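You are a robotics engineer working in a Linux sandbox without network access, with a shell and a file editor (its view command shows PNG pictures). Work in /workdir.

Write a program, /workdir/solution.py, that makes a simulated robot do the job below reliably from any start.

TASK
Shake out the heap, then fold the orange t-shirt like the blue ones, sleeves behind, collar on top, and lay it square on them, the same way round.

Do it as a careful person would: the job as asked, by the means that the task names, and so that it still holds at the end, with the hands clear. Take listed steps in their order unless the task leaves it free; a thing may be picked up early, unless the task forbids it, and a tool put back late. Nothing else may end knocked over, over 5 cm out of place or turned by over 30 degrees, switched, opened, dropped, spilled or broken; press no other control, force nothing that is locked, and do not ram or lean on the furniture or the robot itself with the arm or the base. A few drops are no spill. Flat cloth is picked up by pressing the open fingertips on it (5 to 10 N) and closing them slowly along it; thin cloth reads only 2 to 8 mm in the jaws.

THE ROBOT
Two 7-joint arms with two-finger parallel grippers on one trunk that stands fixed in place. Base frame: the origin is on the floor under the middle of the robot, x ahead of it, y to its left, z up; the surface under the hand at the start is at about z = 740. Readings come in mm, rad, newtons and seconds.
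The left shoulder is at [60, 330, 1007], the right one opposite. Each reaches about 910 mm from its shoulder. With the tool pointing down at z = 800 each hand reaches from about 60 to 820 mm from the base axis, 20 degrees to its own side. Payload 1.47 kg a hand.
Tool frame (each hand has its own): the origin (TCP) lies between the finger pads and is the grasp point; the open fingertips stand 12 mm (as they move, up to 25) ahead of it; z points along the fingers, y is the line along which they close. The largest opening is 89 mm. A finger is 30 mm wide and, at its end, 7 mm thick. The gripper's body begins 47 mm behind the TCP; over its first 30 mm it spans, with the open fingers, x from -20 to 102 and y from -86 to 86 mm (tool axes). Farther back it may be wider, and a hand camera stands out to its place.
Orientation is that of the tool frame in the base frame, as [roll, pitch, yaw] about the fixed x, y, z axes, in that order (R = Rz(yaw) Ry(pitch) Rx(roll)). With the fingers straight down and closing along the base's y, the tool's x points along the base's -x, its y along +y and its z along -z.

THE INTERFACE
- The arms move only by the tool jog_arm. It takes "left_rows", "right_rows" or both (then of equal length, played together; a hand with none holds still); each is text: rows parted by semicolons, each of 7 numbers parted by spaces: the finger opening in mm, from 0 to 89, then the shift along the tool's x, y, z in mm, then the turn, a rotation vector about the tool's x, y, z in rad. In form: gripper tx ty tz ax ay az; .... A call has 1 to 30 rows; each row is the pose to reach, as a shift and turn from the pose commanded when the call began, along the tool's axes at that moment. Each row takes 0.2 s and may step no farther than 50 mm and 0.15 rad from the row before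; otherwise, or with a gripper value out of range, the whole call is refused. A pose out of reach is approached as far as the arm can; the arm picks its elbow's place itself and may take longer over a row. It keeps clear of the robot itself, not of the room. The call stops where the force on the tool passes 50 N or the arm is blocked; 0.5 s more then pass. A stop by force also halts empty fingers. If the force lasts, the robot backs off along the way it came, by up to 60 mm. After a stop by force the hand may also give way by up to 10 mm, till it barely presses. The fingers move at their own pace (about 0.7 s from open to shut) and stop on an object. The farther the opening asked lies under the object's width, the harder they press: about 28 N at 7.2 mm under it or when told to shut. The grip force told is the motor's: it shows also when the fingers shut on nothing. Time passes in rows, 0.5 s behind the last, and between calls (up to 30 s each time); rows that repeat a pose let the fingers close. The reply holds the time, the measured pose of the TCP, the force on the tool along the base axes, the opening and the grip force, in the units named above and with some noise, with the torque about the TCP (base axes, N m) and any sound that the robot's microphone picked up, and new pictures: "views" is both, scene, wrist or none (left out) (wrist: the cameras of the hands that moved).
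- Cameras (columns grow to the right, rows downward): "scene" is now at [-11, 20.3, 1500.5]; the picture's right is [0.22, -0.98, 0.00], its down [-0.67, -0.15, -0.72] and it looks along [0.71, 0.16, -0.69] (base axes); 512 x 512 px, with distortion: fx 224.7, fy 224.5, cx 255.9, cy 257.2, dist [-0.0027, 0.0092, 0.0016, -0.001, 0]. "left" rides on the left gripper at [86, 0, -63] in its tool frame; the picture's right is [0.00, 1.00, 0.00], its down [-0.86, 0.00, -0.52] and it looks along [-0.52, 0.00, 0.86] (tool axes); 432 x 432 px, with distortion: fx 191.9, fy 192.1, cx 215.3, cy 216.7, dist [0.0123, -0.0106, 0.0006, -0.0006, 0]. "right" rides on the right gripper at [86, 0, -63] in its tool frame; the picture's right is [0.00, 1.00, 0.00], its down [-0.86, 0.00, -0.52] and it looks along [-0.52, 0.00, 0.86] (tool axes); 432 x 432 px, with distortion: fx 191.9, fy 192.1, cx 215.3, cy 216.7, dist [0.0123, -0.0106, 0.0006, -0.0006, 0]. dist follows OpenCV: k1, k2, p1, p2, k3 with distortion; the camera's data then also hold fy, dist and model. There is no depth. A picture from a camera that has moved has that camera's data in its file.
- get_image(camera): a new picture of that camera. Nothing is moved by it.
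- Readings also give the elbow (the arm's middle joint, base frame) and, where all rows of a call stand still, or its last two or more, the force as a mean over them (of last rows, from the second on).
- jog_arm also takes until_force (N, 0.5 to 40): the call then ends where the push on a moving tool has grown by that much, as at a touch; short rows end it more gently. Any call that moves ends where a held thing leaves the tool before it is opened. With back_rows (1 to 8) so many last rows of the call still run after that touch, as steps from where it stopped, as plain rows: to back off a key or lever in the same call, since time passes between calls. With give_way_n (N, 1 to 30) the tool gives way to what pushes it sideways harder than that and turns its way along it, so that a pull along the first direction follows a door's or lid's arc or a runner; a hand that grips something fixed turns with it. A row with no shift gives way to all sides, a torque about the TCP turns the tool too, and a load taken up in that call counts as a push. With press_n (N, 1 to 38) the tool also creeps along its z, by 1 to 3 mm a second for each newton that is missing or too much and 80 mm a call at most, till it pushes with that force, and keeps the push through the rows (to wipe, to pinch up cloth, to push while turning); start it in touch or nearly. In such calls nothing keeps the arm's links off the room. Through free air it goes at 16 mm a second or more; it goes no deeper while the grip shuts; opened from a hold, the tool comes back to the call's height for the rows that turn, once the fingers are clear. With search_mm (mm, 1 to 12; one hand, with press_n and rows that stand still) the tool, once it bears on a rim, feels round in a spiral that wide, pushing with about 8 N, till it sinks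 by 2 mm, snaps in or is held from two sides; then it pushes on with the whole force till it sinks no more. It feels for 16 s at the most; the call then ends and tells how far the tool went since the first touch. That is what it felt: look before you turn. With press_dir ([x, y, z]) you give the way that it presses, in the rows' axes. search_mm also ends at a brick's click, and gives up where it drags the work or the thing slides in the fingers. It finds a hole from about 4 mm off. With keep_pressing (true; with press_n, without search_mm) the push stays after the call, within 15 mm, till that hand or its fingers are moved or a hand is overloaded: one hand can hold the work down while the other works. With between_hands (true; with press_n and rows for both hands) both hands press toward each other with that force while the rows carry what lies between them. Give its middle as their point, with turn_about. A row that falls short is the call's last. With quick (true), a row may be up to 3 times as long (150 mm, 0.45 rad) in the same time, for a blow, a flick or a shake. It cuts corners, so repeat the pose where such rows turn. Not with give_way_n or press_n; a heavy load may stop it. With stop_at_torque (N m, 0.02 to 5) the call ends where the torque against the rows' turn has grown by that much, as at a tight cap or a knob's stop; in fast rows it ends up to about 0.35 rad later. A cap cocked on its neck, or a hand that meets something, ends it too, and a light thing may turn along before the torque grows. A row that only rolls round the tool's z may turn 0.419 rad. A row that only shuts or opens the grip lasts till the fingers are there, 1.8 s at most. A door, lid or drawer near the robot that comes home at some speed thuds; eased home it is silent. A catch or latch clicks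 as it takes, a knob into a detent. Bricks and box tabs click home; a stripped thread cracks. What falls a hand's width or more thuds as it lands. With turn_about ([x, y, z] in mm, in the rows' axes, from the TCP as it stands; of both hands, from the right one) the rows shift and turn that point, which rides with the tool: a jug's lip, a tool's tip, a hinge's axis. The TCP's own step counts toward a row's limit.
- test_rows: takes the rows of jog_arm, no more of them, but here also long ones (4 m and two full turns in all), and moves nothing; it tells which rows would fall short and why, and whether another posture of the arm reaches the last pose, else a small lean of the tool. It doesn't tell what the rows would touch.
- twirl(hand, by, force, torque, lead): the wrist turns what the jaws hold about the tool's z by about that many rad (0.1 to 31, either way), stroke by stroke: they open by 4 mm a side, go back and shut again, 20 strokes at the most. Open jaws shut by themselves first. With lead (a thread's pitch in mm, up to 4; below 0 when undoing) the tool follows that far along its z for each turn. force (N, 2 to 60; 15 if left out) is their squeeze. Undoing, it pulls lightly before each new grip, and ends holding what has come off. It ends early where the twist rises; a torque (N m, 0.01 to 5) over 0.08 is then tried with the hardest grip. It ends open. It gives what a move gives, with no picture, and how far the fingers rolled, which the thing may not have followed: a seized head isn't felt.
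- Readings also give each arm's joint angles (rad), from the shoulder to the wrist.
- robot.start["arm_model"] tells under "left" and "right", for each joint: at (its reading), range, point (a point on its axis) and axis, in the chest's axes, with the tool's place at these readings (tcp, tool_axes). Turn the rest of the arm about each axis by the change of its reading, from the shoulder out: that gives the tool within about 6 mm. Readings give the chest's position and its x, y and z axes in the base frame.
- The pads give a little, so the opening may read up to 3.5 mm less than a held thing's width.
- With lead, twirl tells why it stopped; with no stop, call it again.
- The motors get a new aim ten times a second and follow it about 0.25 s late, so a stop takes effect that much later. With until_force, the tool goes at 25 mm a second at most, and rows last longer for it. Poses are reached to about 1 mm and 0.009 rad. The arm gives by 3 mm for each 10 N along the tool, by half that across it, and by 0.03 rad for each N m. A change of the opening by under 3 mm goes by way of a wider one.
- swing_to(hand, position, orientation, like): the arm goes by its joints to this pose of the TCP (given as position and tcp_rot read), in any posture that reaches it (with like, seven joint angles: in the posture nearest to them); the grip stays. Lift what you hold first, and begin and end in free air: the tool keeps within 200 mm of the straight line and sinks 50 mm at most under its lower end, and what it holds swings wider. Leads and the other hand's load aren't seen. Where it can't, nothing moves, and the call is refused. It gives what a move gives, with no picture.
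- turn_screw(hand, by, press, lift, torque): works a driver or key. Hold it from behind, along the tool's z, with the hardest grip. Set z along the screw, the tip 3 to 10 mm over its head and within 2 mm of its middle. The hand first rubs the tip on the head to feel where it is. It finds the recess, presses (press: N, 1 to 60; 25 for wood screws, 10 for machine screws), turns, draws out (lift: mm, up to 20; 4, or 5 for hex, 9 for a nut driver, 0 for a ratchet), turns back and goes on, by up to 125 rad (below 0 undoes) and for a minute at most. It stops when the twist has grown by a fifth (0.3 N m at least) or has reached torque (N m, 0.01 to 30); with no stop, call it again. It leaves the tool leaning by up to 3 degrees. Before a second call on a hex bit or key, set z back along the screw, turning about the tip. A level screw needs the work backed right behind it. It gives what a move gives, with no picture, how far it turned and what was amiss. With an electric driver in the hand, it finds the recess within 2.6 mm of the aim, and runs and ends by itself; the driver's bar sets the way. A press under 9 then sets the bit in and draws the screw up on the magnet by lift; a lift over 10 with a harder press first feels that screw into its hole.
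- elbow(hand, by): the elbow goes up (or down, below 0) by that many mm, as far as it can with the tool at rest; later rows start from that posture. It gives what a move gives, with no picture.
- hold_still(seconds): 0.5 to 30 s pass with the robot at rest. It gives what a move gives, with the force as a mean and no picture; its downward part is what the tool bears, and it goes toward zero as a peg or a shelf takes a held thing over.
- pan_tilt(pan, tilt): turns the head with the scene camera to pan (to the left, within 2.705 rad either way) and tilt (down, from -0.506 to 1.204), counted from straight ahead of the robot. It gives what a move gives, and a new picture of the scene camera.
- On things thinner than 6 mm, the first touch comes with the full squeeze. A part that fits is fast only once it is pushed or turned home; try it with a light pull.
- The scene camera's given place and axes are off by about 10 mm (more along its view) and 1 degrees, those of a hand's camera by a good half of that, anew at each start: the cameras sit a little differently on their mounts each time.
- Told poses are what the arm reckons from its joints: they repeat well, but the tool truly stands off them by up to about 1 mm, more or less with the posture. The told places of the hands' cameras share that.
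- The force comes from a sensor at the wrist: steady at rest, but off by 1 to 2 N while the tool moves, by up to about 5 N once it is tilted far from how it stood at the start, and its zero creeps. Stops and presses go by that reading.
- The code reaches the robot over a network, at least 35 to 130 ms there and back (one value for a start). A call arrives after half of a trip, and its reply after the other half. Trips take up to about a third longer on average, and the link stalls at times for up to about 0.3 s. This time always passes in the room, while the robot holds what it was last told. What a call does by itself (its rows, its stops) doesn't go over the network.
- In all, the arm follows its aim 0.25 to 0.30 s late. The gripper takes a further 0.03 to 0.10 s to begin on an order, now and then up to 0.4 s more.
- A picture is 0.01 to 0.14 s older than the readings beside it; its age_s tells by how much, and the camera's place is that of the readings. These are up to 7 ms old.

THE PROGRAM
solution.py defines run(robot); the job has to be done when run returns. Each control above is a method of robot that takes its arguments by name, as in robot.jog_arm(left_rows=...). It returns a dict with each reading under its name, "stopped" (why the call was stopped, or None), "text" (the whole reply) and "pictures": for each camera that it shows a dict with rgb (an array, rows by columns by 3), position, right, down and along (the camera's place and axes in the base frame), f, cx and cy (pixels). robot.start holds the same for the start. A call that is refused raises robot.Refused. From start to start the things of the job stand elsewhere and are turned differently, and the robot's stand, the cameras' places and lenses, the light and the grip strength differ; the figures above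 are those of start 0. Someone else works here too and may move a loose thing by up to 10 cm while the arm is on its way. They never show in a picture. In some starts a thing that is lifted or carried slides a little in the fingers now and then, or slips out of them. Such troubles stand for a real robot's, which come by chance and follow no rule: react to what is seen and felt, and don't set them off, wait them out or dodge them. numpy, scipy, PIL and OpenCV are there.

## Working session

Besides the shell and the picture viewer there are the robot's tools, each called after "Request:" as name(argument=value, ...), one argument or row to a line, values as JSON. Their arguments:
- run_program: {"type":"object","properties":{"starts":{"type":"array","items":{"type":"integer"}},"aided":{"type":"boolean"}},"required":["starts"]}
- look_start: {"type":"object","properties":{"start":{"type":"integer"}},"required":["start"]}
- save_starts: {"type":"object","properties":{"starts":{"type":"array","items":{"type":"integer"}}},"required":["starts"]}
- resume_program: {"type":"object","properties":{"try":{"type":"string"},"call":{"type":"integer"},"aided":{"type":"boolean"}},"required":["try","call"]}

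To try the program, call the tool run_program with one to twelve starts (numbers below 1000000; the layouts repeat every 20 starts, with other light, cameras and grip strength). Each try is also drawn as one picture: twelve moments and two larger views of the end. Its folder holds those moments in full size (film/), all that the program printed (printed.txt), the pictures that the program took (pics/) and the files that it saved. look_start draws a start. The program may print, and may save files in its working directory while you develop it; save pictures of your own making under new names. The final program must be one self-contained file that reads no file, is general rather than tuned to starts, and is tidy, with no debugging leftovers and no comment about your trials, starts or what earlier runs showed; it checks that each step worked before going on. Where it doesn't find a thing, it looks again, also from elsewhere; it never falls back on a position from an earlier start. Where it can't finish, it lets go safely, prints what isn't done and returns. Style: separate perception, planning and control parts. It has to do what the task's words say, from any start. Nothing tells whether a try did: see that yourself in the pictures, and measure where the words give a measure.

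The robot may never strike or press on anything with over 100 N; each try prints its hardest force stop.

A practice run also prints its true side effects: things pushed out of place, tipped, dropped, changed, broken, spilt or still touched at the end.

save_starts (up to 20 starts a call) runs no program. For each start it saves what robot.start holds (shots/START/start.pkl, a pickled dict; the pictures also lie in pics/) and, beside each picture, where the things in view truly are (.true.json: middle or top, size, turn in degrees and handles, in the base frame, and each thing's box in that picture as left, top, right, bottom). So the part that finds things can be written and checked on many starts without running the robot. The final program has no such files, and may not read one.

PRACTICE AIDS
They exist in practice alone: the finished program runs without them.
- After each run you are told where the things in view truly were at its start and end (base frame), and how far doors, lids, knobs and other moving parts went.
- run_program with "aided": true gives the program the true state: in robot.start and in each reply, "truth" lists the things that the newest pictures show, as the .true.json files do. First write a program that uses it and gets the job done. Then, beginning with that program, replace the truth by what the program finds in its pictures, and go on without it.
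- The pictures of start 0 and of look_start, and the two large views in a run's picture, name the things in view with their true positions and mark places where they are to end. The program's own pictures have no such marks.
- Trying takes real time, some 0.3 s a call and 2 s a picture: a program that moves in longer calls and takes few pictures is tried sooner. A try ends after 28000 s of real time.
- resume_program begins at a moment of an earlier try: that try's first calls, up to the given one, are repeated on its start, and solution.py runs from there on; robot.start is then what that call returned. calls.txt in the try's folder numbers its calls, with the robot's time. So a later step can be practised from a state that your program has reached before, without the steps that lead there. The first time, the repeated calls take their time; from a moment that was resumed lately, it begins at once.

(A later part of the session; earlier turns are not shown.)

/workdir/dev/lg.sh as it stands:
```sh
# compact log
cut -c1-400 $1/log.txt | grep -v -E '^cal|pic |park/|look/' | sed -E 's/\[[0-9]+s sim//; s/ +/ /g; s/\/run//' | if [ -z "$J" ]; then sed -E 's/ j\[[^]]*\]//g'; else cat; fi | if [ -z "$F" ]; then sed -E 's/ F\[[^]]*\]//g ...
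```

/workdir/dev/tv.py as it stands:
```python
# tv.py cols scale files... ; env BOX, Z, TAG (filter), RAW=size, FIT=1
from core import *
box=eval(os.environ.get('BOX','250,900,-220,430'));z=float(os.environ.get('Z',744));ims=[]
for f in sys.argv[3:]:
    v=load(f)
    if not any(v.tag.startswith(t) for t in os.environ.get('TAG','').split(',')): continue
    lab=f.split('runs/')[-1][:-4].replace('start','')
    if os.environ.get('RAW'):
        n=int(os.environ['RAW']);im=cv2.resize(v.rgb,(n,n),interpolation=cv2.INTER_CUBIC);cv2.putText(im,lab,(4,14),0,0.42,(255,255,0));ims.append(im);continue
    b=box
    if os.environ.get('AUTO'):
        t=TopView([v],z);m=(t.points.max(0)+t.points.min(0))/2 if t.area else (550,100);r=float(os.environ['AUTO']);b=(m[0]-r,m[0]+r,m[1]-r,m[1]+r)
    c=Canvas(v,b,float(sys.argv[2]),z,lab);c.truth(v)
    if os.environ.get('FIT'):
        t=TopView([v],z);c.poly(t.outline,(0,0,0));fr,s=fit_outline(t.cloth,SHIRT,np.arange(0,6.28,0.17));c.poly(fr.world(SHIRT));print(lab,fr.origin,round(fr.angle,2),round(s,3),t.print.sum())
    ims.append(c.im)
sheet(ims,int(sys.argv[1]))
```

Request:
run_program(
  starts=[140,144,149,141,142,143,145,146,147,148,151,157],
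  aided=true,
)

```text
start 140: the program ran to its end; ended at 196 s after 131 calls; force stops 0; side effects: none; picture: runs/022_start140/film.png
truly, at the start (base frame, mm): orange club t-shirt middle [505.0, 71.0, 777.0], its own corners (two of the hem, then the upper outer ends) [[517.0, 3.0, 742.0], [487.0, 48.0, 742.0], [495.0, 181.0, 741.0], [568.0, 57.0, 745.0]], the middle of its top edge [512.0, 107.0, 797.0], 16% lying open; folded club t-shirt middle [642.0, -403.0, 771.0], turned -92.0 degrees; folded club t-shirt middle [648.0, -403.0, 750.0], turned -93.0 degrees
truly, at the end (base frame, mm): orange club t-shirt middle [559.0, 105.0, 760.0], its own corners (two of the hem, then the upper outer ends) [[509.0, 168.0, 742.0], [498.0, 25.0, 742.0], [479.0, 50.0, 748.0], [488.0, 122.0, 756.0]], the middle of its top edge [569.0, 127.0, 742.0], 24% lying open; folded club t-shirt middle [642.0, -403.0, 771.0], turned -92.0 degrees; folded club t-shirt middle [648.0, -403.0, 750.0], turned -93.0 degrees
Setback: far.
Not done: the orange t-shirt is not folded on the pile.

start 144: the program ran to its end; ended at 168 s after 106 calls; force stops 0; side effects: none; picture: runs/022_start144/film.png
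truly, at the start (base frame, mm): orange club t-shirt middle [505.0, 71.0, 777.0], its own corners (two of the hem, then the upper outer ends) [[517.0, 3.0, 742.0], [487.0, 48.0, 742.0], [495.0, 181.0, 741.0], [568.0, 57.0, 745.0]], the middle of its top edge [512.0, 107.0, 797.0], 16% lying open; folded club t-shirt middle [649.0, -477.0, 771.0], turned -109.0 degrees
truly, at the end (base frame, mm): orange club t-shirt middle [534.0, 48.0, 750.0], its own corners (two of the hem, then the upper outer ends) [[416.0, 132.0, 751.0], [438.0, -101.0, 742.0], [485.0, -106.0, 754.0], [489.0, 36.0, 761.0]], the middle of its top edge [401.0, 63.0, 747.0], 39% lying open; folded club t-shirt middle [649.0, -477.0, 771.0], turned -109.0 degrees; folded club t-shirt middle [655.0, -478.0, 750.0], turned -111.0 degrees
Setback: the hand could not get over the cloth.
Not done: the orange t-shirt is not folded on the pile.

start 149: the program ran to its end; ended at 93 s after 66 calls; force stops 0; side effects: none; picture: runs/022_start149/film.png
truly, at the start (base frame, mm): orange club t-shirt middle [486.0, 73.0, 775.0], its own corners (two of the hem, then the upper outer ends) [[567.0, 69.0, 742.0], [491.0, 50.0, 741.0], [469.0, 171.0, 741.0], [547.0, 0.0, 744.0]], the middle of its top edge [395.0, 126.0, 741.0], 17% lying open; folded club t-shirt middle [629.0, -395.0, 771.0], turned -104.0 degrees; folded club t-shirt middle [635.0, -400.0, 750.0], turned -106.0 degrees
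truly, at the end (base frame, mm): orange club t-shirt middle [642.0, 102.0, 748.0], its own corners (two of the hem, then the upper outer ends) [[447.0, 239.0, 743.0], [716.0, 392.0, 746.0], [562.0, 134.0, 741.0], [538.0, -87.0, 747.0]], the middle of its top edge [678.0, -103.0, 742.0], 56% lying open; folded club t-shirt middle [629.0, -395.0, 771.0], turned -104.0 degrees; folded club t-shirt middle [635.0, -400.0, 750.0], turned -106.0 degrees
Setback: the cloth slipped out of the fingers.
Not done: the orange t-shirt is not folded on the pile.

start 141: the program ran to its end; ended at 258 s after 151 calls; force stops 0; side effects: none; picture: runs/022_start141/film.png
truly, at the start (base frame, mm): orange club t-shirt middle [504.0, 93.0, 775.0], its own corners (two of the hem, then the upper outer ends) [[423.0, 98.0, 742.0], [499.0, 116.0, 741.0], [521.0, -5.0, 741.0], [443.0, 166.0, 744.0]], the middle of its top edge [595.0, 40.0, 741.0], 17% lying open; folded club t-shirt middle [623.0, -328.0, 771.0], turned -70.0 degrees; folded club t-shirt middle [630.0, -321.0, 750.0], turned -72.0 degrees
truly, at the end (base frame, mm): orange club t-shirt middle [694.0, 149.0, 747.0], its own corners (two of the hem, then the upper outer ends) [[477.0, 71.0, 752.0], [719.0, -95.0, 742.0], [593.0, 55.0, 749.0], [645.0, 378.0, 746.0]], the middle of its top edge [703.0, 319.0, 742.0], 58% lying open; folded club t-shirt middle [623.0, -328.0, 771.0], turned -70.0 degrees; folded club t-shirt middle [630.0, -321.0, 750.0], turned -72.0 degrees
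Setback: the shirt does not shake out.
Not done: the orange t-shirt is not folded on the pile.

start 142: the program crashed; ended at 192 s after 127 calls; force stops 0; side effects: tee is still touched; picture: runs/022_start142/film.png
truly, at the start (base frame, mm): orange club t-shirt middle [505.0, 71.0, 777.0], its own corners (two of the hem, then the upper outer ends) [[517.0, 3.0, 742.0], [487.0, 48.0, 742.0], [495.0, 181.0, 741.0], [568.0, 57.0, 745.0]], the middle of its top edge [512.0, 107.0, 797.0], 16% lying open; folded club t-shirt middle [542.0, -481.0, 771.0], turned -73.0 degrees; folded club t-shirt middle [549.0, -471.0, 750.0], turned -75.0 degrees
truly, at the end (base frame, mm): orange club t-shirt middle [428.0, 67.0, 928.0], its own corners (two of the hem, then the upper outer ends) [[417.0, 141.0, 827.0], [426.0, 13.0, 847.0], [393.0, 81.0, 892.0], [433.0, 31.0, 870.0]], the middle of its top edge [430.0, 90.0, 785.0], 9% lying open
Traceback (most recent call last):
  File "solution.py", line 1247, in run
    do_job(dev_job(robot),1)
    ~~~~~~^^^^^^^^^^^^^^^^^^
  File "solution.py", line 1192, in do_job
    job.stack(job.fold(job.spread()))
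    ~~~~~~~~~^^^^^^^^^^^^^^^^^^^^^^^^
  File "solution.py", line 1167, in stack
    self.hands.carry(goals(target, [(half + 5, pile.top + hang + up, 0) for up in (30, 28, 26)]), step=35)
    ~~~~~~~~~~~~~~~~^^^^^^^^^^^^^^^^^^^^^^^^^^^^^^^^^^^^^^^^^^^^^^^^^^^^^^^^^^^^^^^^^^^^^^^^^^^^^^^^^^^^^^
  File "solution.py", line 749, in carry
    self.arms.move(goals, step)
    ~~~~~~~~~~~~~~^^^^^^^^^^^^^
  File "solution.py", line 635, in move
    reply = self.robot.jog_arm(**texts, **options)
  File "solution.py", line 1212, in call
    rep=f(**k); s.n+=1
Refused: row 18 steps farther than a row can; nothing moved

start 143: the program ran to its end; ended at 61 s after 49 calls; force stops 0; side effects: none; picture: runs/022_start143/film.png
truly, at the start (base frame, mm): orange club t-shirt middle [485.0, 95.0, 777.0], its own corners (two of the hem, then the upper outer ends) [[473.0, 163.0, 742.0], [503.0, 119.0, 742.0], [495.0, -14.0, 741.0], [422.0, 109.0, 745.0]], the middle of its top edge [478.0, 59.0, 797.0], 16% lying open; folded club t-shirt middle [610.0, -345.0, 771.0], turned -62.0 degrees; folded club t-shirt middle [615.0, -340.0, 750.0], turned -63.0 degrees
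truly, at the end (base frame, mm): orange club t-shirt middle [496.0, 209.0, 760.0], its own corners (two of the hem, then the upper outer ends) [[598.0, 119.0, 742.0], [559.0, 280.0, 742.0], [538.0, 71.0, 741.0], [528.0, 190.0, 760.0]], the middle of its top edge [434.0, 103.0, 742.0], 21% lying open; folded club t-shirt middle [610.0, -345.0, 771.0], turned -62.0 degrees; folded club t-shirt middle [615.0, -340.0, 750.0], turned -63.0 degrees
Setback: the cloth is not where it was.
Not done: the orange t-shirt is not folded on the pile.

start 145: the program ran to its end; ended at 181 s after 115 calls; force stops 0; side effects: none; picture: runs/022_start145/film.png
truly, at the start (base frame, mm): orange club t-shirt middle [505.0, 71.0, 777.0], its own corners (two of the hem, then the upper outer ends) [[517.0, 3.0, 742.0], [487.0, 48.0, 742.0], [495.0, 181.0, 741.0], [568.0, 57.0, 745.0]], the middle of its top edge [512.0, 107.0, 797.0], 16% lying open; folded club t-shirt middle [654.0, -297.0, 771.0], turned -59.0 degrees; folded club t-shirt middle [659.0, -292.0, 750.0], turned -60.0 degrees
truly, at the end (base frame, mm): orange club t-shirt middle [524.0, 113.0, 754.0], its own corners (two of the hem, then the upper outer ends) [[428.0, 146.0, 753.0], [430.0, 28.0, 750.0], [487.0, 111.0, 767.0], [502.0, 68.0, 757.0]], the middle of its top edge [391.0, 113.0, 742.0], 28% lying open; folded club t-shirt middle [654.0, -297.0, 771.0], turned -59.0 degrees; folded club t-shirt middle [659.0, -292.0, 750.0], turned -60.0 degrees
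Setback: the pile is nowhere to be seen.
Not done: the orange t-shirt is not folded on the pile.

start 146: the program ran to its end; ended at 101 s after 69 calls; force stops 0; side effects: none; picture: runs/022_start146/film.png
truly, at the start (base frame, mm): orange club t-shirt middle [505.0, 71.0, 777.0], its own corners (two of the hem, then the upper outer ends) [[517.0, 3.0, 742.0], [487.0, 48.0, 742.0], [495.0, 181.0, 741.0], [568.0, 57.0, 745.0]], the middle of its top edge [512.0, 107.0, 797.0], 16% lying open; folded club t-shirt middle [484.0, -407.0, 771.0], turned -84.0 degrees; folded club t-shirt middle [494.0, -401.0, 750.0], turned -86.0 degrees
truly, at the end (base frame, mm): orange club t-shirt middle [553.0, 100.0, 779.0], its own corners (two of the hem, then the upper outer ends) [[500.0, -2.0, 742.0], [549.0, 221.0, 741.0], [514.0, 102.0, 823.0], [475.0, -39.0, 756.0]], the middle of its top edge [577.0, 30.0, 759.0], 15% lying open; folded club t-shirt middle [484.0, -407.0, 771.0], turned -84.0 degrees; folded club t-shirt middle [494.0, -401.0, 750.0], turned -86.0 degrees
Setback: the cloth slipped out of the fingers.
Not done: the orange t-shirt is not folded on the pile.

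start 147: the program ran to its end; ended at 209 s after 136 calls; force stops 0; side effects: none; picture: runs/022_start147/film.png
truly, at the start (base frame, mm): orange club t-shirt middle [505.0, 71.0, 777.0], its own corners (two of the hem, then the upper outer ends) [[517.0, 3.0, 742.0], [487.0, 48.0, 742.0], [495.0, 181.0, 741.0], [568.0, 57.0, 745.0]], the middle of its top edge [512.0, 107.0, 797.0], 16% lying open; folded club t-shirt middle [485.0, -415.0, 771.0], turned -78.0 degrees; folded club t-shirt middle [493.0, -405.0, 750.0], turned -80.0 degrees
truly, at the end (base frame, mm): orange club t-shirt middle [479.0, -413.0, 795.0], its own corners (two of the hem, then the upper outer ends) [[529.0, -406.0, 786.0], [584.0, -453.0, 791.0], [527.0, -426.0, 790.0], [457.0, -383.0, 782.0]], the middle of its top edge [595.0, -386.0, 784.0], 30% lying open; folded club t-shirt middle [485.0, -415.0, 771.0], turned -78.0 degrees; folded club t-shirt middle [493.0, -405.0, 750.0], turned -80.0 degrees

start 148: the program ran to its end; ended at 167 s after 100 calls; force stops 0; side effects: none; picture: runs/022_start148/film.png
truly, at the start (base frame, mm): orange club t-shirt middle [486.0, 73.0, 775.0], its own corners (two of the hem, then the upper outer ends) [[567.0, 69.0, 742.0], [491.0, 50.0, 741.0], [469.0, 171.0, 741.0], [547.0, 0.0, 744.0]], the middle of its top edge [395.0, 126.0, 741.0], 17% lying open; folded club t-shirt middle [496.0, -298.0, 771.0], turned -104.0 degrees; folded club t-shirt middle [503.0, -303.0, 750.0], turned -105.0 degrees
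truly, at the end (base frame, mm): orange club t-shirt middle [585.0, 129.0, 744.0], its own corners (two of the hem, then the upper outer ends) [[301.0, 3.0, 743.0], [379.0, 347.0, 748.0], [761.0, 354.0, 752.0], [647.0, -29.0, 742.0]], the middle of its top edge [786.0, 66.0, 742.0], 89% lying open; folded club t-shirt middle [496.0, -298.0, 771.0], turned -104.0 degrees; folded club t-shirt middle [503.0, -303.0, 750.0], turned -105.0 degrees
Setback: the shirt does not lie flat.
Not done: the orange t-shirt is not folded on the pile.

start 151: the program crashed; ended at 196 s after 134 calls; force stops 1, the hardest at 50 N; side effects: tee is still touched; picture: runs/022_start151/film.png
truly, at the start (base frame, mm): orange club t-shirt middle [505.0, 71.0, 777.0], its own corners (two of the hem, then the upper outer ends) [[517.0, 3.0, 742.0], [487.0, 48.0, 742.0], [495.0, 181.0, 741.0], [568.0, 57.0, 745.0]], the middle of its top edge [512.0, 107.0, 797.0], 16% lying open; folded club t-shirt middle [499.0, -374.0, 771.0], turned -114.0 degrees; folded club t-shirt middle [505.0, -372.0, 750.0], turned -115.0 degrees
truly, at the end (base frame, mm): orange club t-shirt middle [419.0, 71.0, 934.0], its own corners (two of the hem, then the upper outer ends) [[407.0, 113.0, 834.0], [412.0, 30.0, 845.0], [371.0, -11.0, 882.0], [427.0, 99.0, 895.0]], the middle of its top edge [419.0, 79.0, 793.0], 11% lying open
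Traceback (most recent call last):
  File "solution.py", line 1247, in run
    do_job(dev_job(robot),1)
    ~~~~~~^^^^^^^^^^^^^^^^^^
  File "solution.py", line 1192, in do_job
    job.stack(job.fold(job.spread()))
    ~~~~~~~~~^^^^^^^^^^^^^^^^^^^^^^^^
  File "solution.py", line 1167, in stack
    self.hands.carry(goals(target, [(half + 5, pile.top + hang + up, 0) for up in (30, 28, 26)]), step=35)
    ~~~~~~~~~~~~~~~~^^^^^^^^^^^^^^^^^^^^^^^^^^^^^^^^^^^^^^^^^^^^^^^^^^^^^^^^^^^^^^^^^^^^^^^^^^^^^^^^^^^^^^
  File "solution.py", line 749, in carry
    self.arms.move(goals, step)
    ~~~~~~~~~~~~~~^^^^^^^^^^^^^
  File "solution.py", line 635, in move
    reply = self.robot.jog_arm(**texts, **options)
  File "solution.py", line 1212, in call
    rep=f(**k); s.n+=1
Refused: row 17 steps farther than a row can; nothing moved

start 157: the program ran to its end; ended at 161 s after 105 calls; force stops 0; side effects: none; picture: runs/022_start157/film.png
truly, at the start (base frame, mm): orange club t-shirt middle [505.0, 71.0, 777.0], its own corners (two of the hem, then the upper outer ends) [[517.0, 3.0, 742.0], [487.0, 48.0, 742.0], [495.0, 181.0, 741.0], [568.0, 57.0, 745.0]], the middle of its top edge [512.0, 107.0, 797.0], 16% lying open; folded club t-shirt middle [575.0, -312.0, 771.0], turned -105.0 degrees; folded club t-shirt middle [581.0, -317.0, 750.0], turned -106.0 degrees
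truly, at the end (base frame, mm): orange club t-shirt middle [533.0, 68.0, 750.0], its own corners (two of the hem, then the upper outer ends) [[424.0, 152.0, 749.0], [432.0, -73.0, 742.0], [485.0, -114.0, 753.0], [477.0, 63.0, 761.0]], the middle of its top edge [401.0, 88.0, 747.0], 39% lying open; folded club t-shirt middle [575.0, -312.0, 771.0], turned -105.0 degrees; folded club t-shirt middle [581.0, -317.0, 750.0], turned -106.0 degrees
Setback: the hand could not get over the cloth.
Not done: the orange t-shirt is not folded on the pile.
```

```bash
cd /workdir; for d in runs/022_*; do echo $d; grep NOTE $d/log.txt | sed 's/NOTE //; s/array//g; s/Lie(kind=//; s/corners=//' | cut -c1-150; done
```

```text
runs/022_start140
lie None 32496.0
lie 'cuffs', [([ 710.7, -149.5]), ([431.6, 261.6])]) 115576.0
lie 'hem', [([450.4, -57.2]), ([409.5, 287. ])]) 136084.0
hem 364.434
laid [424.   71.8] 0.068 0.92 11.633 0
half [414.4  52.5] 0.069 253.506
side [209.5 120. ]
side [-163.6  120. ]
pile [ 756.  -403.7] 3.114 [210.3 233.4 776.3] packet [ 3.8 -1.4] 0.0 224.847 256.904 0.97
short 72 128
SETBACK far
runs/022_start141
lie None 31788.0
lie 'hem', [([773.7, 371.1]), ([779.6, -18. ])]) 122752.0
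lie 'hem', [([472.2, 220. ]), ([743., 420.])]) 98696.0
hem 428.732
lie 'cuffs', [([819. ,  -0.2]), ([382. ,  24.2])]) 155280.0
SETBACK the shirt does not shake out
runs/022_start142
lie None 32372.0
lie 'cuffs', [([ 732.7, -151.1]), ([406.1, 289.2])]) 123520.0
lie 'hem', [([380.8, -41.2]), ([367.7, 301. ])]) 140664.0
hem 356.392
laid [402.7  76.2] 0.054 0.949 17.386 0
half [396.7  63. ] 0.024 251.628
side [209.4 120. ]
side [-198.6  120. ]
pile [ 647.9 -446.6] -2.854 [207.2 229.7 775. ] packet [-3.8 -1.7] -0.01 210.537 255.239 0.959
short 0 126
runs/022_start143
lie None 31764.0
SETBACK the cloth is not where it was
runs/022_start144
lie None 32440.0
lie 'cuffs', [([ 739.6, -140.8]), ([372.9, 271.5])]) 130472.0
lie 'hem', [([382. , -30.5]), ([378.4, 319.2])]) 138468.0
hem 363.207
laid [397.8  63. ] 0.083 0.946 25.604 0
half [392.2  59.5] 0.096 261.579
side [208.2 120. ]
SETBACK the hand could not get over the cloth
runs/022_start145
lie None 32232.0
lie 'cuffs', [([727.9, -52.9]), ([441.5, 384.4])]) 114608.0
lie 'hem', [([396.,  39.]), ([409., 382.])]) 140276.0
hem 353.982
laid [392.3 115. ] 0.065 0.951 34.957 0
half [386.9 109.5] 0.05 256.811
side [241.8 120. ]
side [-180.  120.]
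SETBACK the pile is nowhere to be seen
runs/022_start146
lie None 32000.0
lie 'cuffs', [([ 715.6, -167.7]), ([478. , 283.5])]) 101480.0
SETBACK the cloth slipped out of the fingers
runs/022_start147
lie None 31716.0
lie 'cuffs', [([ 720.1, -154.2]), ([430.1, 273.5])]) 109540.0
lie 'hem', [([441.5, -50. ]), ([417.5, 293. ])]) 131352.0
hem 354.384
laid [400.4  91.5] 0.019 0.945 27.742 0
half [391.4  87.5] 0.041 259.262
side [195.2 120. ]
side [-191.3  120. ]
pile [ 593.6 -390. ] -2.938 [208.2 231.1 776.4] packet [-0.1  4.4] -0.01 217.289 254.421 0.957
short 0 128
final [[  0.3  -9.6]
runs/022_start148
lie None 31692.0
lie 'hem', [([ 765., -105.]), ([492.7, 118. ])]) 105360.0
hem 378.428
laid [434.6  57.5] 0.158 0.808 33.242 0
laid [434.7  59.5] 0.153 0.808 34.58 0
laid [427.3  54. ] 0.163 0.809 37.31 0
laid [425.6  63.5] 0.14 0.827 34.24 0
laid [429.5  80.1] 0.102 0.824 30.0 0
SETBACK the shirt does not lie flat
runs/022_start149
lie None 31636.0
lie 'hem', [([450.7, 234. ]), ([732. , 405.2])]) 108408.0
SETBACK the cloth slipped out of the fingers
runs/022_start151
lie None 32124.0
lie 'cuffs', [([377.2,  18. ]), ([741.1, 404.7])]) 125344.0
lie 'hem', [([379.5, -22.5]), ([393.5, 318.5])]) 134696.0
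hem 357.538
laid [390.5  88. ] 0.027 0.931 28.512 0
half [385.5  84.5] 0.029 257.285
side [185.5 120. ]
side [-187.  120.]
pile [ 602.3 -420. ] 2.704 [210.8 232.1 776.1] packet [-15.5   5. ] -0.03 252.114 253.937 0.944
short 0 133
runs/022_start157
lie None 32472.0
lie 'cuffs', [([ 709.7, -149.9]), ([406.3, 277.4])]) 117084.0
lie 'hem', [([426.4, -37.2]), ([410.4, 317.6])]) 135932.0
hem 368.59
laid [398.6  91. ] 0.048 0.946 26.727 0
half [393.4  88. ] 0.048 263.33
side [204. 120.]
SETBACK the hand could not get over the cloth
```

```bash
cd /workdir && for s in 144 157; do J=1 sh dev/lg.sh runs/022_start$s | tail -7; echo; done; J=1 F=1 sh dev/lg.sh runs/022_start151 | grep -B3 -A2 -i 'force on\|stopped' | tail -12;  sh dev/lg.sh runs/022_start149 | tail -8; sh dev/lg.sh runs/022_start146 | tail -8; sh dev/lg.sh runs/022_start143 | tail -6
```

```text
NOTE side [208.2 120. ]
97 151.8] turn_over/fold_side/fold l:[511, 49, 768] w3.3 j[ 0.4 0.8 0.4 1.5 -0.6 1.4 1.1]
98 153.4] let_go/fold_side/fold l:[515, 10, 812] w18.2 j[ 0.5 0.8 0.5 1.3 -0.6 1.5 1.1]
99 155.2] open/fold_side/fold l:[515, 10, 899] w39.9 j[ 0.5 0.7 0.5 1.2 -0.6 1.7 1. ] r:[399, -401, 1051] w39.6 j[-0.3 -0.5 0.1 2.2 0.1 1.4 -0.3]
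103 161.8] pinch_once/pinch/fold_side r:[538, -138, 799] w42.9 j[-0.5 0.5 0.9 2. -0.6 0.8 0.7]
NOTE SETBACK the hand could not get over the cloth
104 164.1] open/put_down/do_job l:[399, 399, 1048] w40.3 j[-0.2 -0.5 -0. 2.2 -0. 1.4 -0.2] r:[536, -140, 898] w39.9 j[-0.7 0.4 1.1 2. -0.4 1. 0.5]

NOTE side [204. 120.]
97 148.6] turn_over/fold_side/fold l:[512, 77, 768] w2.8 j[ 0.3 0.7 0.5 1.6 -0.7 1.3 1.1]
98 150.2] let_go/fold_side/fold l:[514, 39, 812] w18.0 j[ 0.4 0.7 0.5 1.5 -0.6 1.5 1.1]
99 151.8] open/fold_side/fold l:[512, 39, 900] w40.0 j[ 0.4 0.6 0.5 1.4 -0.6 1.6 1. ] r:[400, -400, 1050] w40.0 j[ 0.1 -0.5 -0.3 2.2 -0.1 1.4 -0.1]
103 157.3] pinch_once/pinch/fold_side r:[530, -128, 799] w42.4 j[ 0. 0.3 0.4 2.1 -0.2 0.7 0.5]
NOTE SETBACK the hand could not get over the cloth
104 159.6] open/put_down/do_job l:[396, 401, 1048] w40.0 j[-0.2 -0.5 -0. 2.2 0. 1.4 -0.2] r:[529, -132, 898] w39.6 j[-0. 0.2 0.4 2. -0.1 1. 0.4]

77 110.6] pinch_once/pinch/hang_by_hem l:[410, 303, 742] w2.8 F[-1.8, 0.0, 6.8] j[ 0.2 0. -0.1 2.7 0. 0.4 -1.5] r:[400, -7, 742] w2.8 F[-2.0, 0.0, 7.5] j[ 0. 0.5 0.7 2.2 -0.5 0.6 2.7]
78 113.5] go/hang_by_hem/spread l:[499, 245, 1259] w2.1 F[-0.4, -0.2, -0.5] j[ 0.2 0.1 -0. 0.9 0. 2. -1.4] r:[500, -47, 1258] w2.4 F[0.3, -0.2, -0.3] j[-0. 0.3 0.9 0.9 -0.3 1.8 2.3]
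79 115.9] tighten/hang_by_hem/spread l:[499, 278, 1259] w2.1 F[0.1, -3.0, -0.7] j[ 0.2 0.2 -0.1 0.9 0. 2.1 -1.5] r:[499, -80, 1257] w2.4 F[-0.1, 2.5, -0.6] j[-0.1 0.3 0.8 0.9 -0.2 1.9 2.2] stopped in row 8 (left hand): the force o
NOTE hem 357.538
80 118.8] go/shake/lay_face_down l:[502, 258, 1258] w2.1 F[-0.1, -0.3, 0.0] j[ 0.2 0.2 -0. 0.9 0. 2. -1.4] r:[502, -57, 1259] w2.4 F[-0.3, 0.1, -0.8] j[ 0. 0.3 0.8 0.9 -0.3 1.9 2.3]
--
103 157.5] pinch_once/pinch/fold_side r:[509, -124, 747] w43.0 F[0.0, 0.1, -0.4] j[ 0.2 0.4 0.3 2.1 -0.2 0.6 0.5]
104 159.5] pinch_once/pinch/fold_side r:[510, -103, 743] w4.9 F[0.3, -2.5, 7.2] j[ 0.2 0.4 0.3 2.1 -0.2 0.6 0.6]
NOTE side [-187. 120.]
105 161.6] turn_over/fold_side/fold r:[506, 23, 829] w2.8 F[-0.1, -0.3, 0.0] j[ 0.6 0.7 0.2 1.4 -0.4 1.3 0.9] stops so far: 1, the hardest at 50 N stopped in row 8 (right hand): the force on the tool passed its limit at 50 N (the 
106 164.0] let_go/fold_side/fold r:[505, 61, 872] w17.5 F[-0.1, 0.0, -0.4] j[ 0.7 0.7 0.2 1.2 -0.4 1.5 0.9] stops so far: 1, the hardest at 50 N
107 165.5] open/fold_side/fold l:[398, 400, 1048] w40.2 F[-0.1, 0.2, -0.1] j[ 0. -0.5 -0.2 2.2 -0.1 1.4 -0.1] r:[506, 61, 899] w39.5 F[0.1, -0.2, 0.4] j[ 0.7 0.7 0.2 1.1 -0.4 1.6 0.9] stops so far: 1, the hardest at 50 N
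53 72.3] open/shake_and_lay/spread l:[705, 413, 900] w40.3 r:[706, -133, 899] w39.7
NOTE lie Lie(kind='hem', corners=[array([450.7, 234. ]), array([732. , 405.2])]) 108408.0
59 81.4] pinch_once/pinch/hang_by_hem l:[717, 398, 801] w39.7 r:[465, 243, 801] w39.7
62 83.7] pinch_once/pinch/hang_by_hem l:[712, 407, 743] w39.7 r:[462, 247, 744] w39.7
63 86.1] pinch_once/pinch/hang_by_hem l:[724, 393, 742] w2.8 r:[473, 233, 742] w2.5
64 87.3] go/hang_by_hem/spread l:[725, 391, 803] w0.0 r:[476, 230, 797] w1.9 stopped in row 3 (left hand): the held thing left the tool; the commanded pose is now the measured one
NOTE SETBACK the cloth slipped out of the fingers
65 90.2] open/put_down/do_job l:[723, 390, 895] w40.0 r:[475, 230, 899] w40.0
62 79.3] pinch_once/pinch/hang_by_cuffs l:[480, 282, 745] w43.3 r:[715, -165, 747] w42.8
63 81.3] pinch_once/pinch/hang_by_cuffs l:[495, 266, 743] w3.1 r:[704, -150, 744] w4.4
64 84.9] go/hang_by_cuffs/spread l:[469, 345, 1188] w3.1 r:[467, -63, 1185] w3.6
65 89.8] tighten/shake_and_lay/spread l:[468, 429, 1188] w0.0 r:[469, -149, 1191] w2.3
66 91.8] go/shake/shake_and_lay l:[468, 421, 1188] w0.0 r:[469, -142, 1191] w2.3
NOTE SETBACK the cloth slipped out of the fingers
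67 96.0] put_down/do_job r:[551, 100, 842] w2.3
68 98.4] open/put_down/do_job l:[468, 421, 1188] w39.9 r:[550, 100, 900] w39.7
41 50.4] shake_and_trail/hang_heap/spread l:[499, 362, 988] w2.9
43 52.2] pinch_trailing_end/hang_heap/spread r:[501, 37, 929] w60.0
45 53.6] pinch_once/pinch/pinch_trailing_end r:[534, 55, 799] w43.1
NOTE SETBACK the cloth is not where it was
47 56.2] put_down/do_job l:[539, 151, 988] w2.9 left hand out of reach, approached as far as the arm can: row 5 (row 5: the arm would meet the other arm; short by 4.0 mm and 0.0 rad)
48 58.0] open/put_down/do_job l:[542, 156, 992] w39.5 r:[533, 49, 817] w40.1 the right wrist leant on something, up to 21 N stops so far: 1 stopped in row 4 (right hand): the arm was blocked; the commanded pose is now the measured
```

```bash
cd /workdir && grep -A1 'NOTE final' runs/022_start147/log.txt; grep '^105 ' runs/022_start151/log.txt | cut -c1-600; grep '^105' runs/022_start151/calls.txt | cut -c1-1200; grep '^10[23] ' runs/022_start157/log.txt | cut -c1-400;  grep '^103' runs/022_start157/calls.txt | cut -c1-900; cd dev; f=""; for s in 140 142 147 151; do f="$f $(ls ../runs/022_start$s/*_[lr]*.pkl)"; done; TAG=look/fold,look/stack AUTO=230 Z=750 python3 tv.py 4 1.3 $f
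```

```text
NOTE final [[  0.3  -9.6]
 [ 10.  234.2]] 0.04 244.534 243.995 0.9 1251
105 [923s sim 161.6] turn_over/fold_side/fold r:[506, 23, 829] w2.8 F[-0.1, -0.3, 0.0] j[ 0.6  0.7  0.2  1.4 -0.4  1.3  0.9] stops so far: 1, the hardest at 50 N stopped in row 8 (right hand): the force on the tool passed its limit at 50 N (the readings are from after the stop); the commanded pose is 
105 161.6 s jog_arm
102 pic right look/fold/do_job [[424.0, 152.0, 749.0], [432.0, -73.0, 742.0], [485.0, -114.0, 753.0], [477.0, 63.0, 761.0]] [401.0, 88.0, 747.0] 0.39
103 [809s sim 157.3] pinch_once/pinch/fold_side r:[530, -128, 799] w42.4 F[-0.1, 0.2, -0.8] j[ 0.   0.3  0.4  2.1 -0.2  0.7  0.5]
103 157.3 s jog_arm
```

View /workdir/pics/a.png

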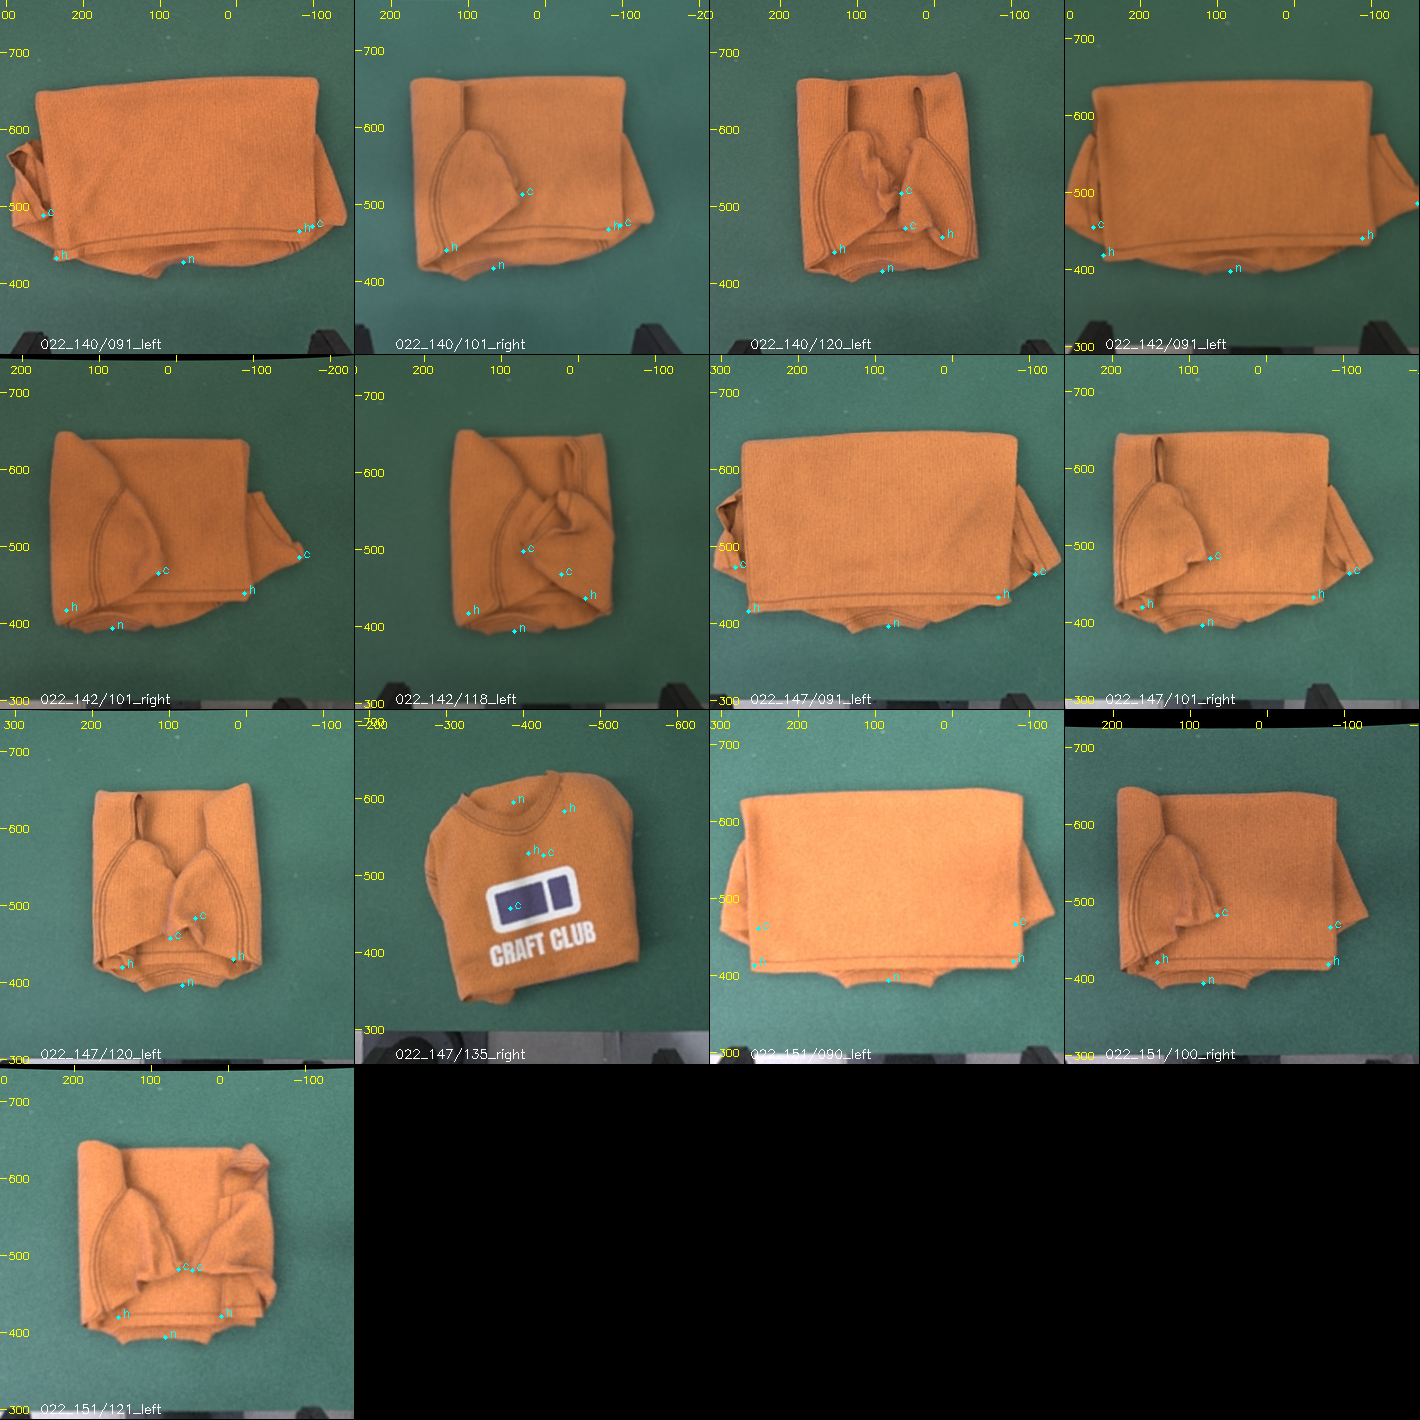

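```bash
cd /workdir && ls runs/022_start147/ runs/022_start147/film | tr '\n' ' ' | cut -c1-1200; sh dev/lg.sh runs/022_start147 | tail -16; cat runs/022_start151/log.txt | grep '^105 ' | tail -c 500
```

```text
runs/022_start147/: 003_left.pkl 004_right.pkl 006_left.pkl 007_right.pkl 009_left.pkl 010_right.pkl 012_left.pkl 013_right.pkl 015_scene.pkl 017_scene.pkl 018_scene.pkl 020_left.pkl 023_left.pkl 031_scene.pkl 033_left.pkl 035_left.pkl 041_scene.pkl 043_right.pkl 045_right.pkl 054_scene.pkl 056_left.pkl 059_left.pkl 060_right.pkl 069_scene.pkl 071_left.pkl 074_left.pkl 075_right.pkl 081_scene.pkl 084_scene.pkl 091_left.pkl 093_left.pkl 101_right.pkl 103_right.pkl 109_scene.pkl 111_scene.pkl 114_right.pkl 117_right.pkl 120_left.pkl 124_left.pkl 125_right.pkl 135_right.pkl calls.txt film film.png log.txt pics printed.txt solution.py  runs/022_start147/film: 00_0s.png 01_8s.png 02_15s.png 03_30s.png 04_53s.png 05_71s.png 06_97s.png 07_116s.png 08_141s.png 09_168s.png 10_179s.png 11_209s.png 
107 166.1] let_go/fold_side/fold r:[508, 136, 810] w18.1
108 167.9] open/fold_side/fold l:[398, 399, 1049] w39.5 r:[508, 137, 899] w40.1
110 169.4] spot_pile/measure_pile/stack l:[398, 399, 1049] w39.5 r:[507, 137, 898] w40.1
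NOTE pile [ 593.6 -390. ] -2.938 [208.2 231.1 776.4] packet [-0.1 4.4] -0.01 217.289 254.421 0.957
122 182.7] stack/do_job l:[644, 231, 952] w49.6 r:[652, -41, 951] w50.4
123 184.4] pinch_once/pinch/stack l:[644, 166, 804] w46.7 r:[648, 25, 802] w47.1
126 186.0] pinch_once/pinch/stack l:[643, 166, 753] w46.7 r:[647, 25, 752] w47.1
127 188.0] pinch_once/pinch/stack l:[623, 165, 752] w2.5 r:[625, 25, 751] w2.1
128 190.9] stack/do_job l:[428, 169, 1040] w2.5 r:[435, 10, 1041] w1.5
NOTE short 0 128
129 195.7] stack/do_job l:[584, -309, 1034] w2.1 r:[618, -466, 1032] w1.5
130 199.5] stack/do_job l:[355, -356, 799] w2.1 r:[389, -513, 797] w1.5
131 201.1] let_go/stack/do_job l:[306, -366, 842] w30.0 r:[340, -522, 842] w29.6
132 202.5] open/stack/do_job l:[306, -365, 899] w40.1 r:[340, -523, 896] w39.5
NOTE final [[ 0.3 -9.6]
 [ 10. 234.2]] 0.04 244.534 243.995 0.9 1251
105 [923s sim 161.6] turn_over/fold_side/fold r:[506, 23, 829] w2.8 F[-0.1, -0.3, 0.0] j[ 0.6  0.7  0.2  1.4 -0.4  1.3  0.9] stops so far: 1, the hardest at 50 N stopped in row 8 (right hand): the force on the tool passed its limit at 50 N (the readings are from after the stop); the commanded pose is 
```

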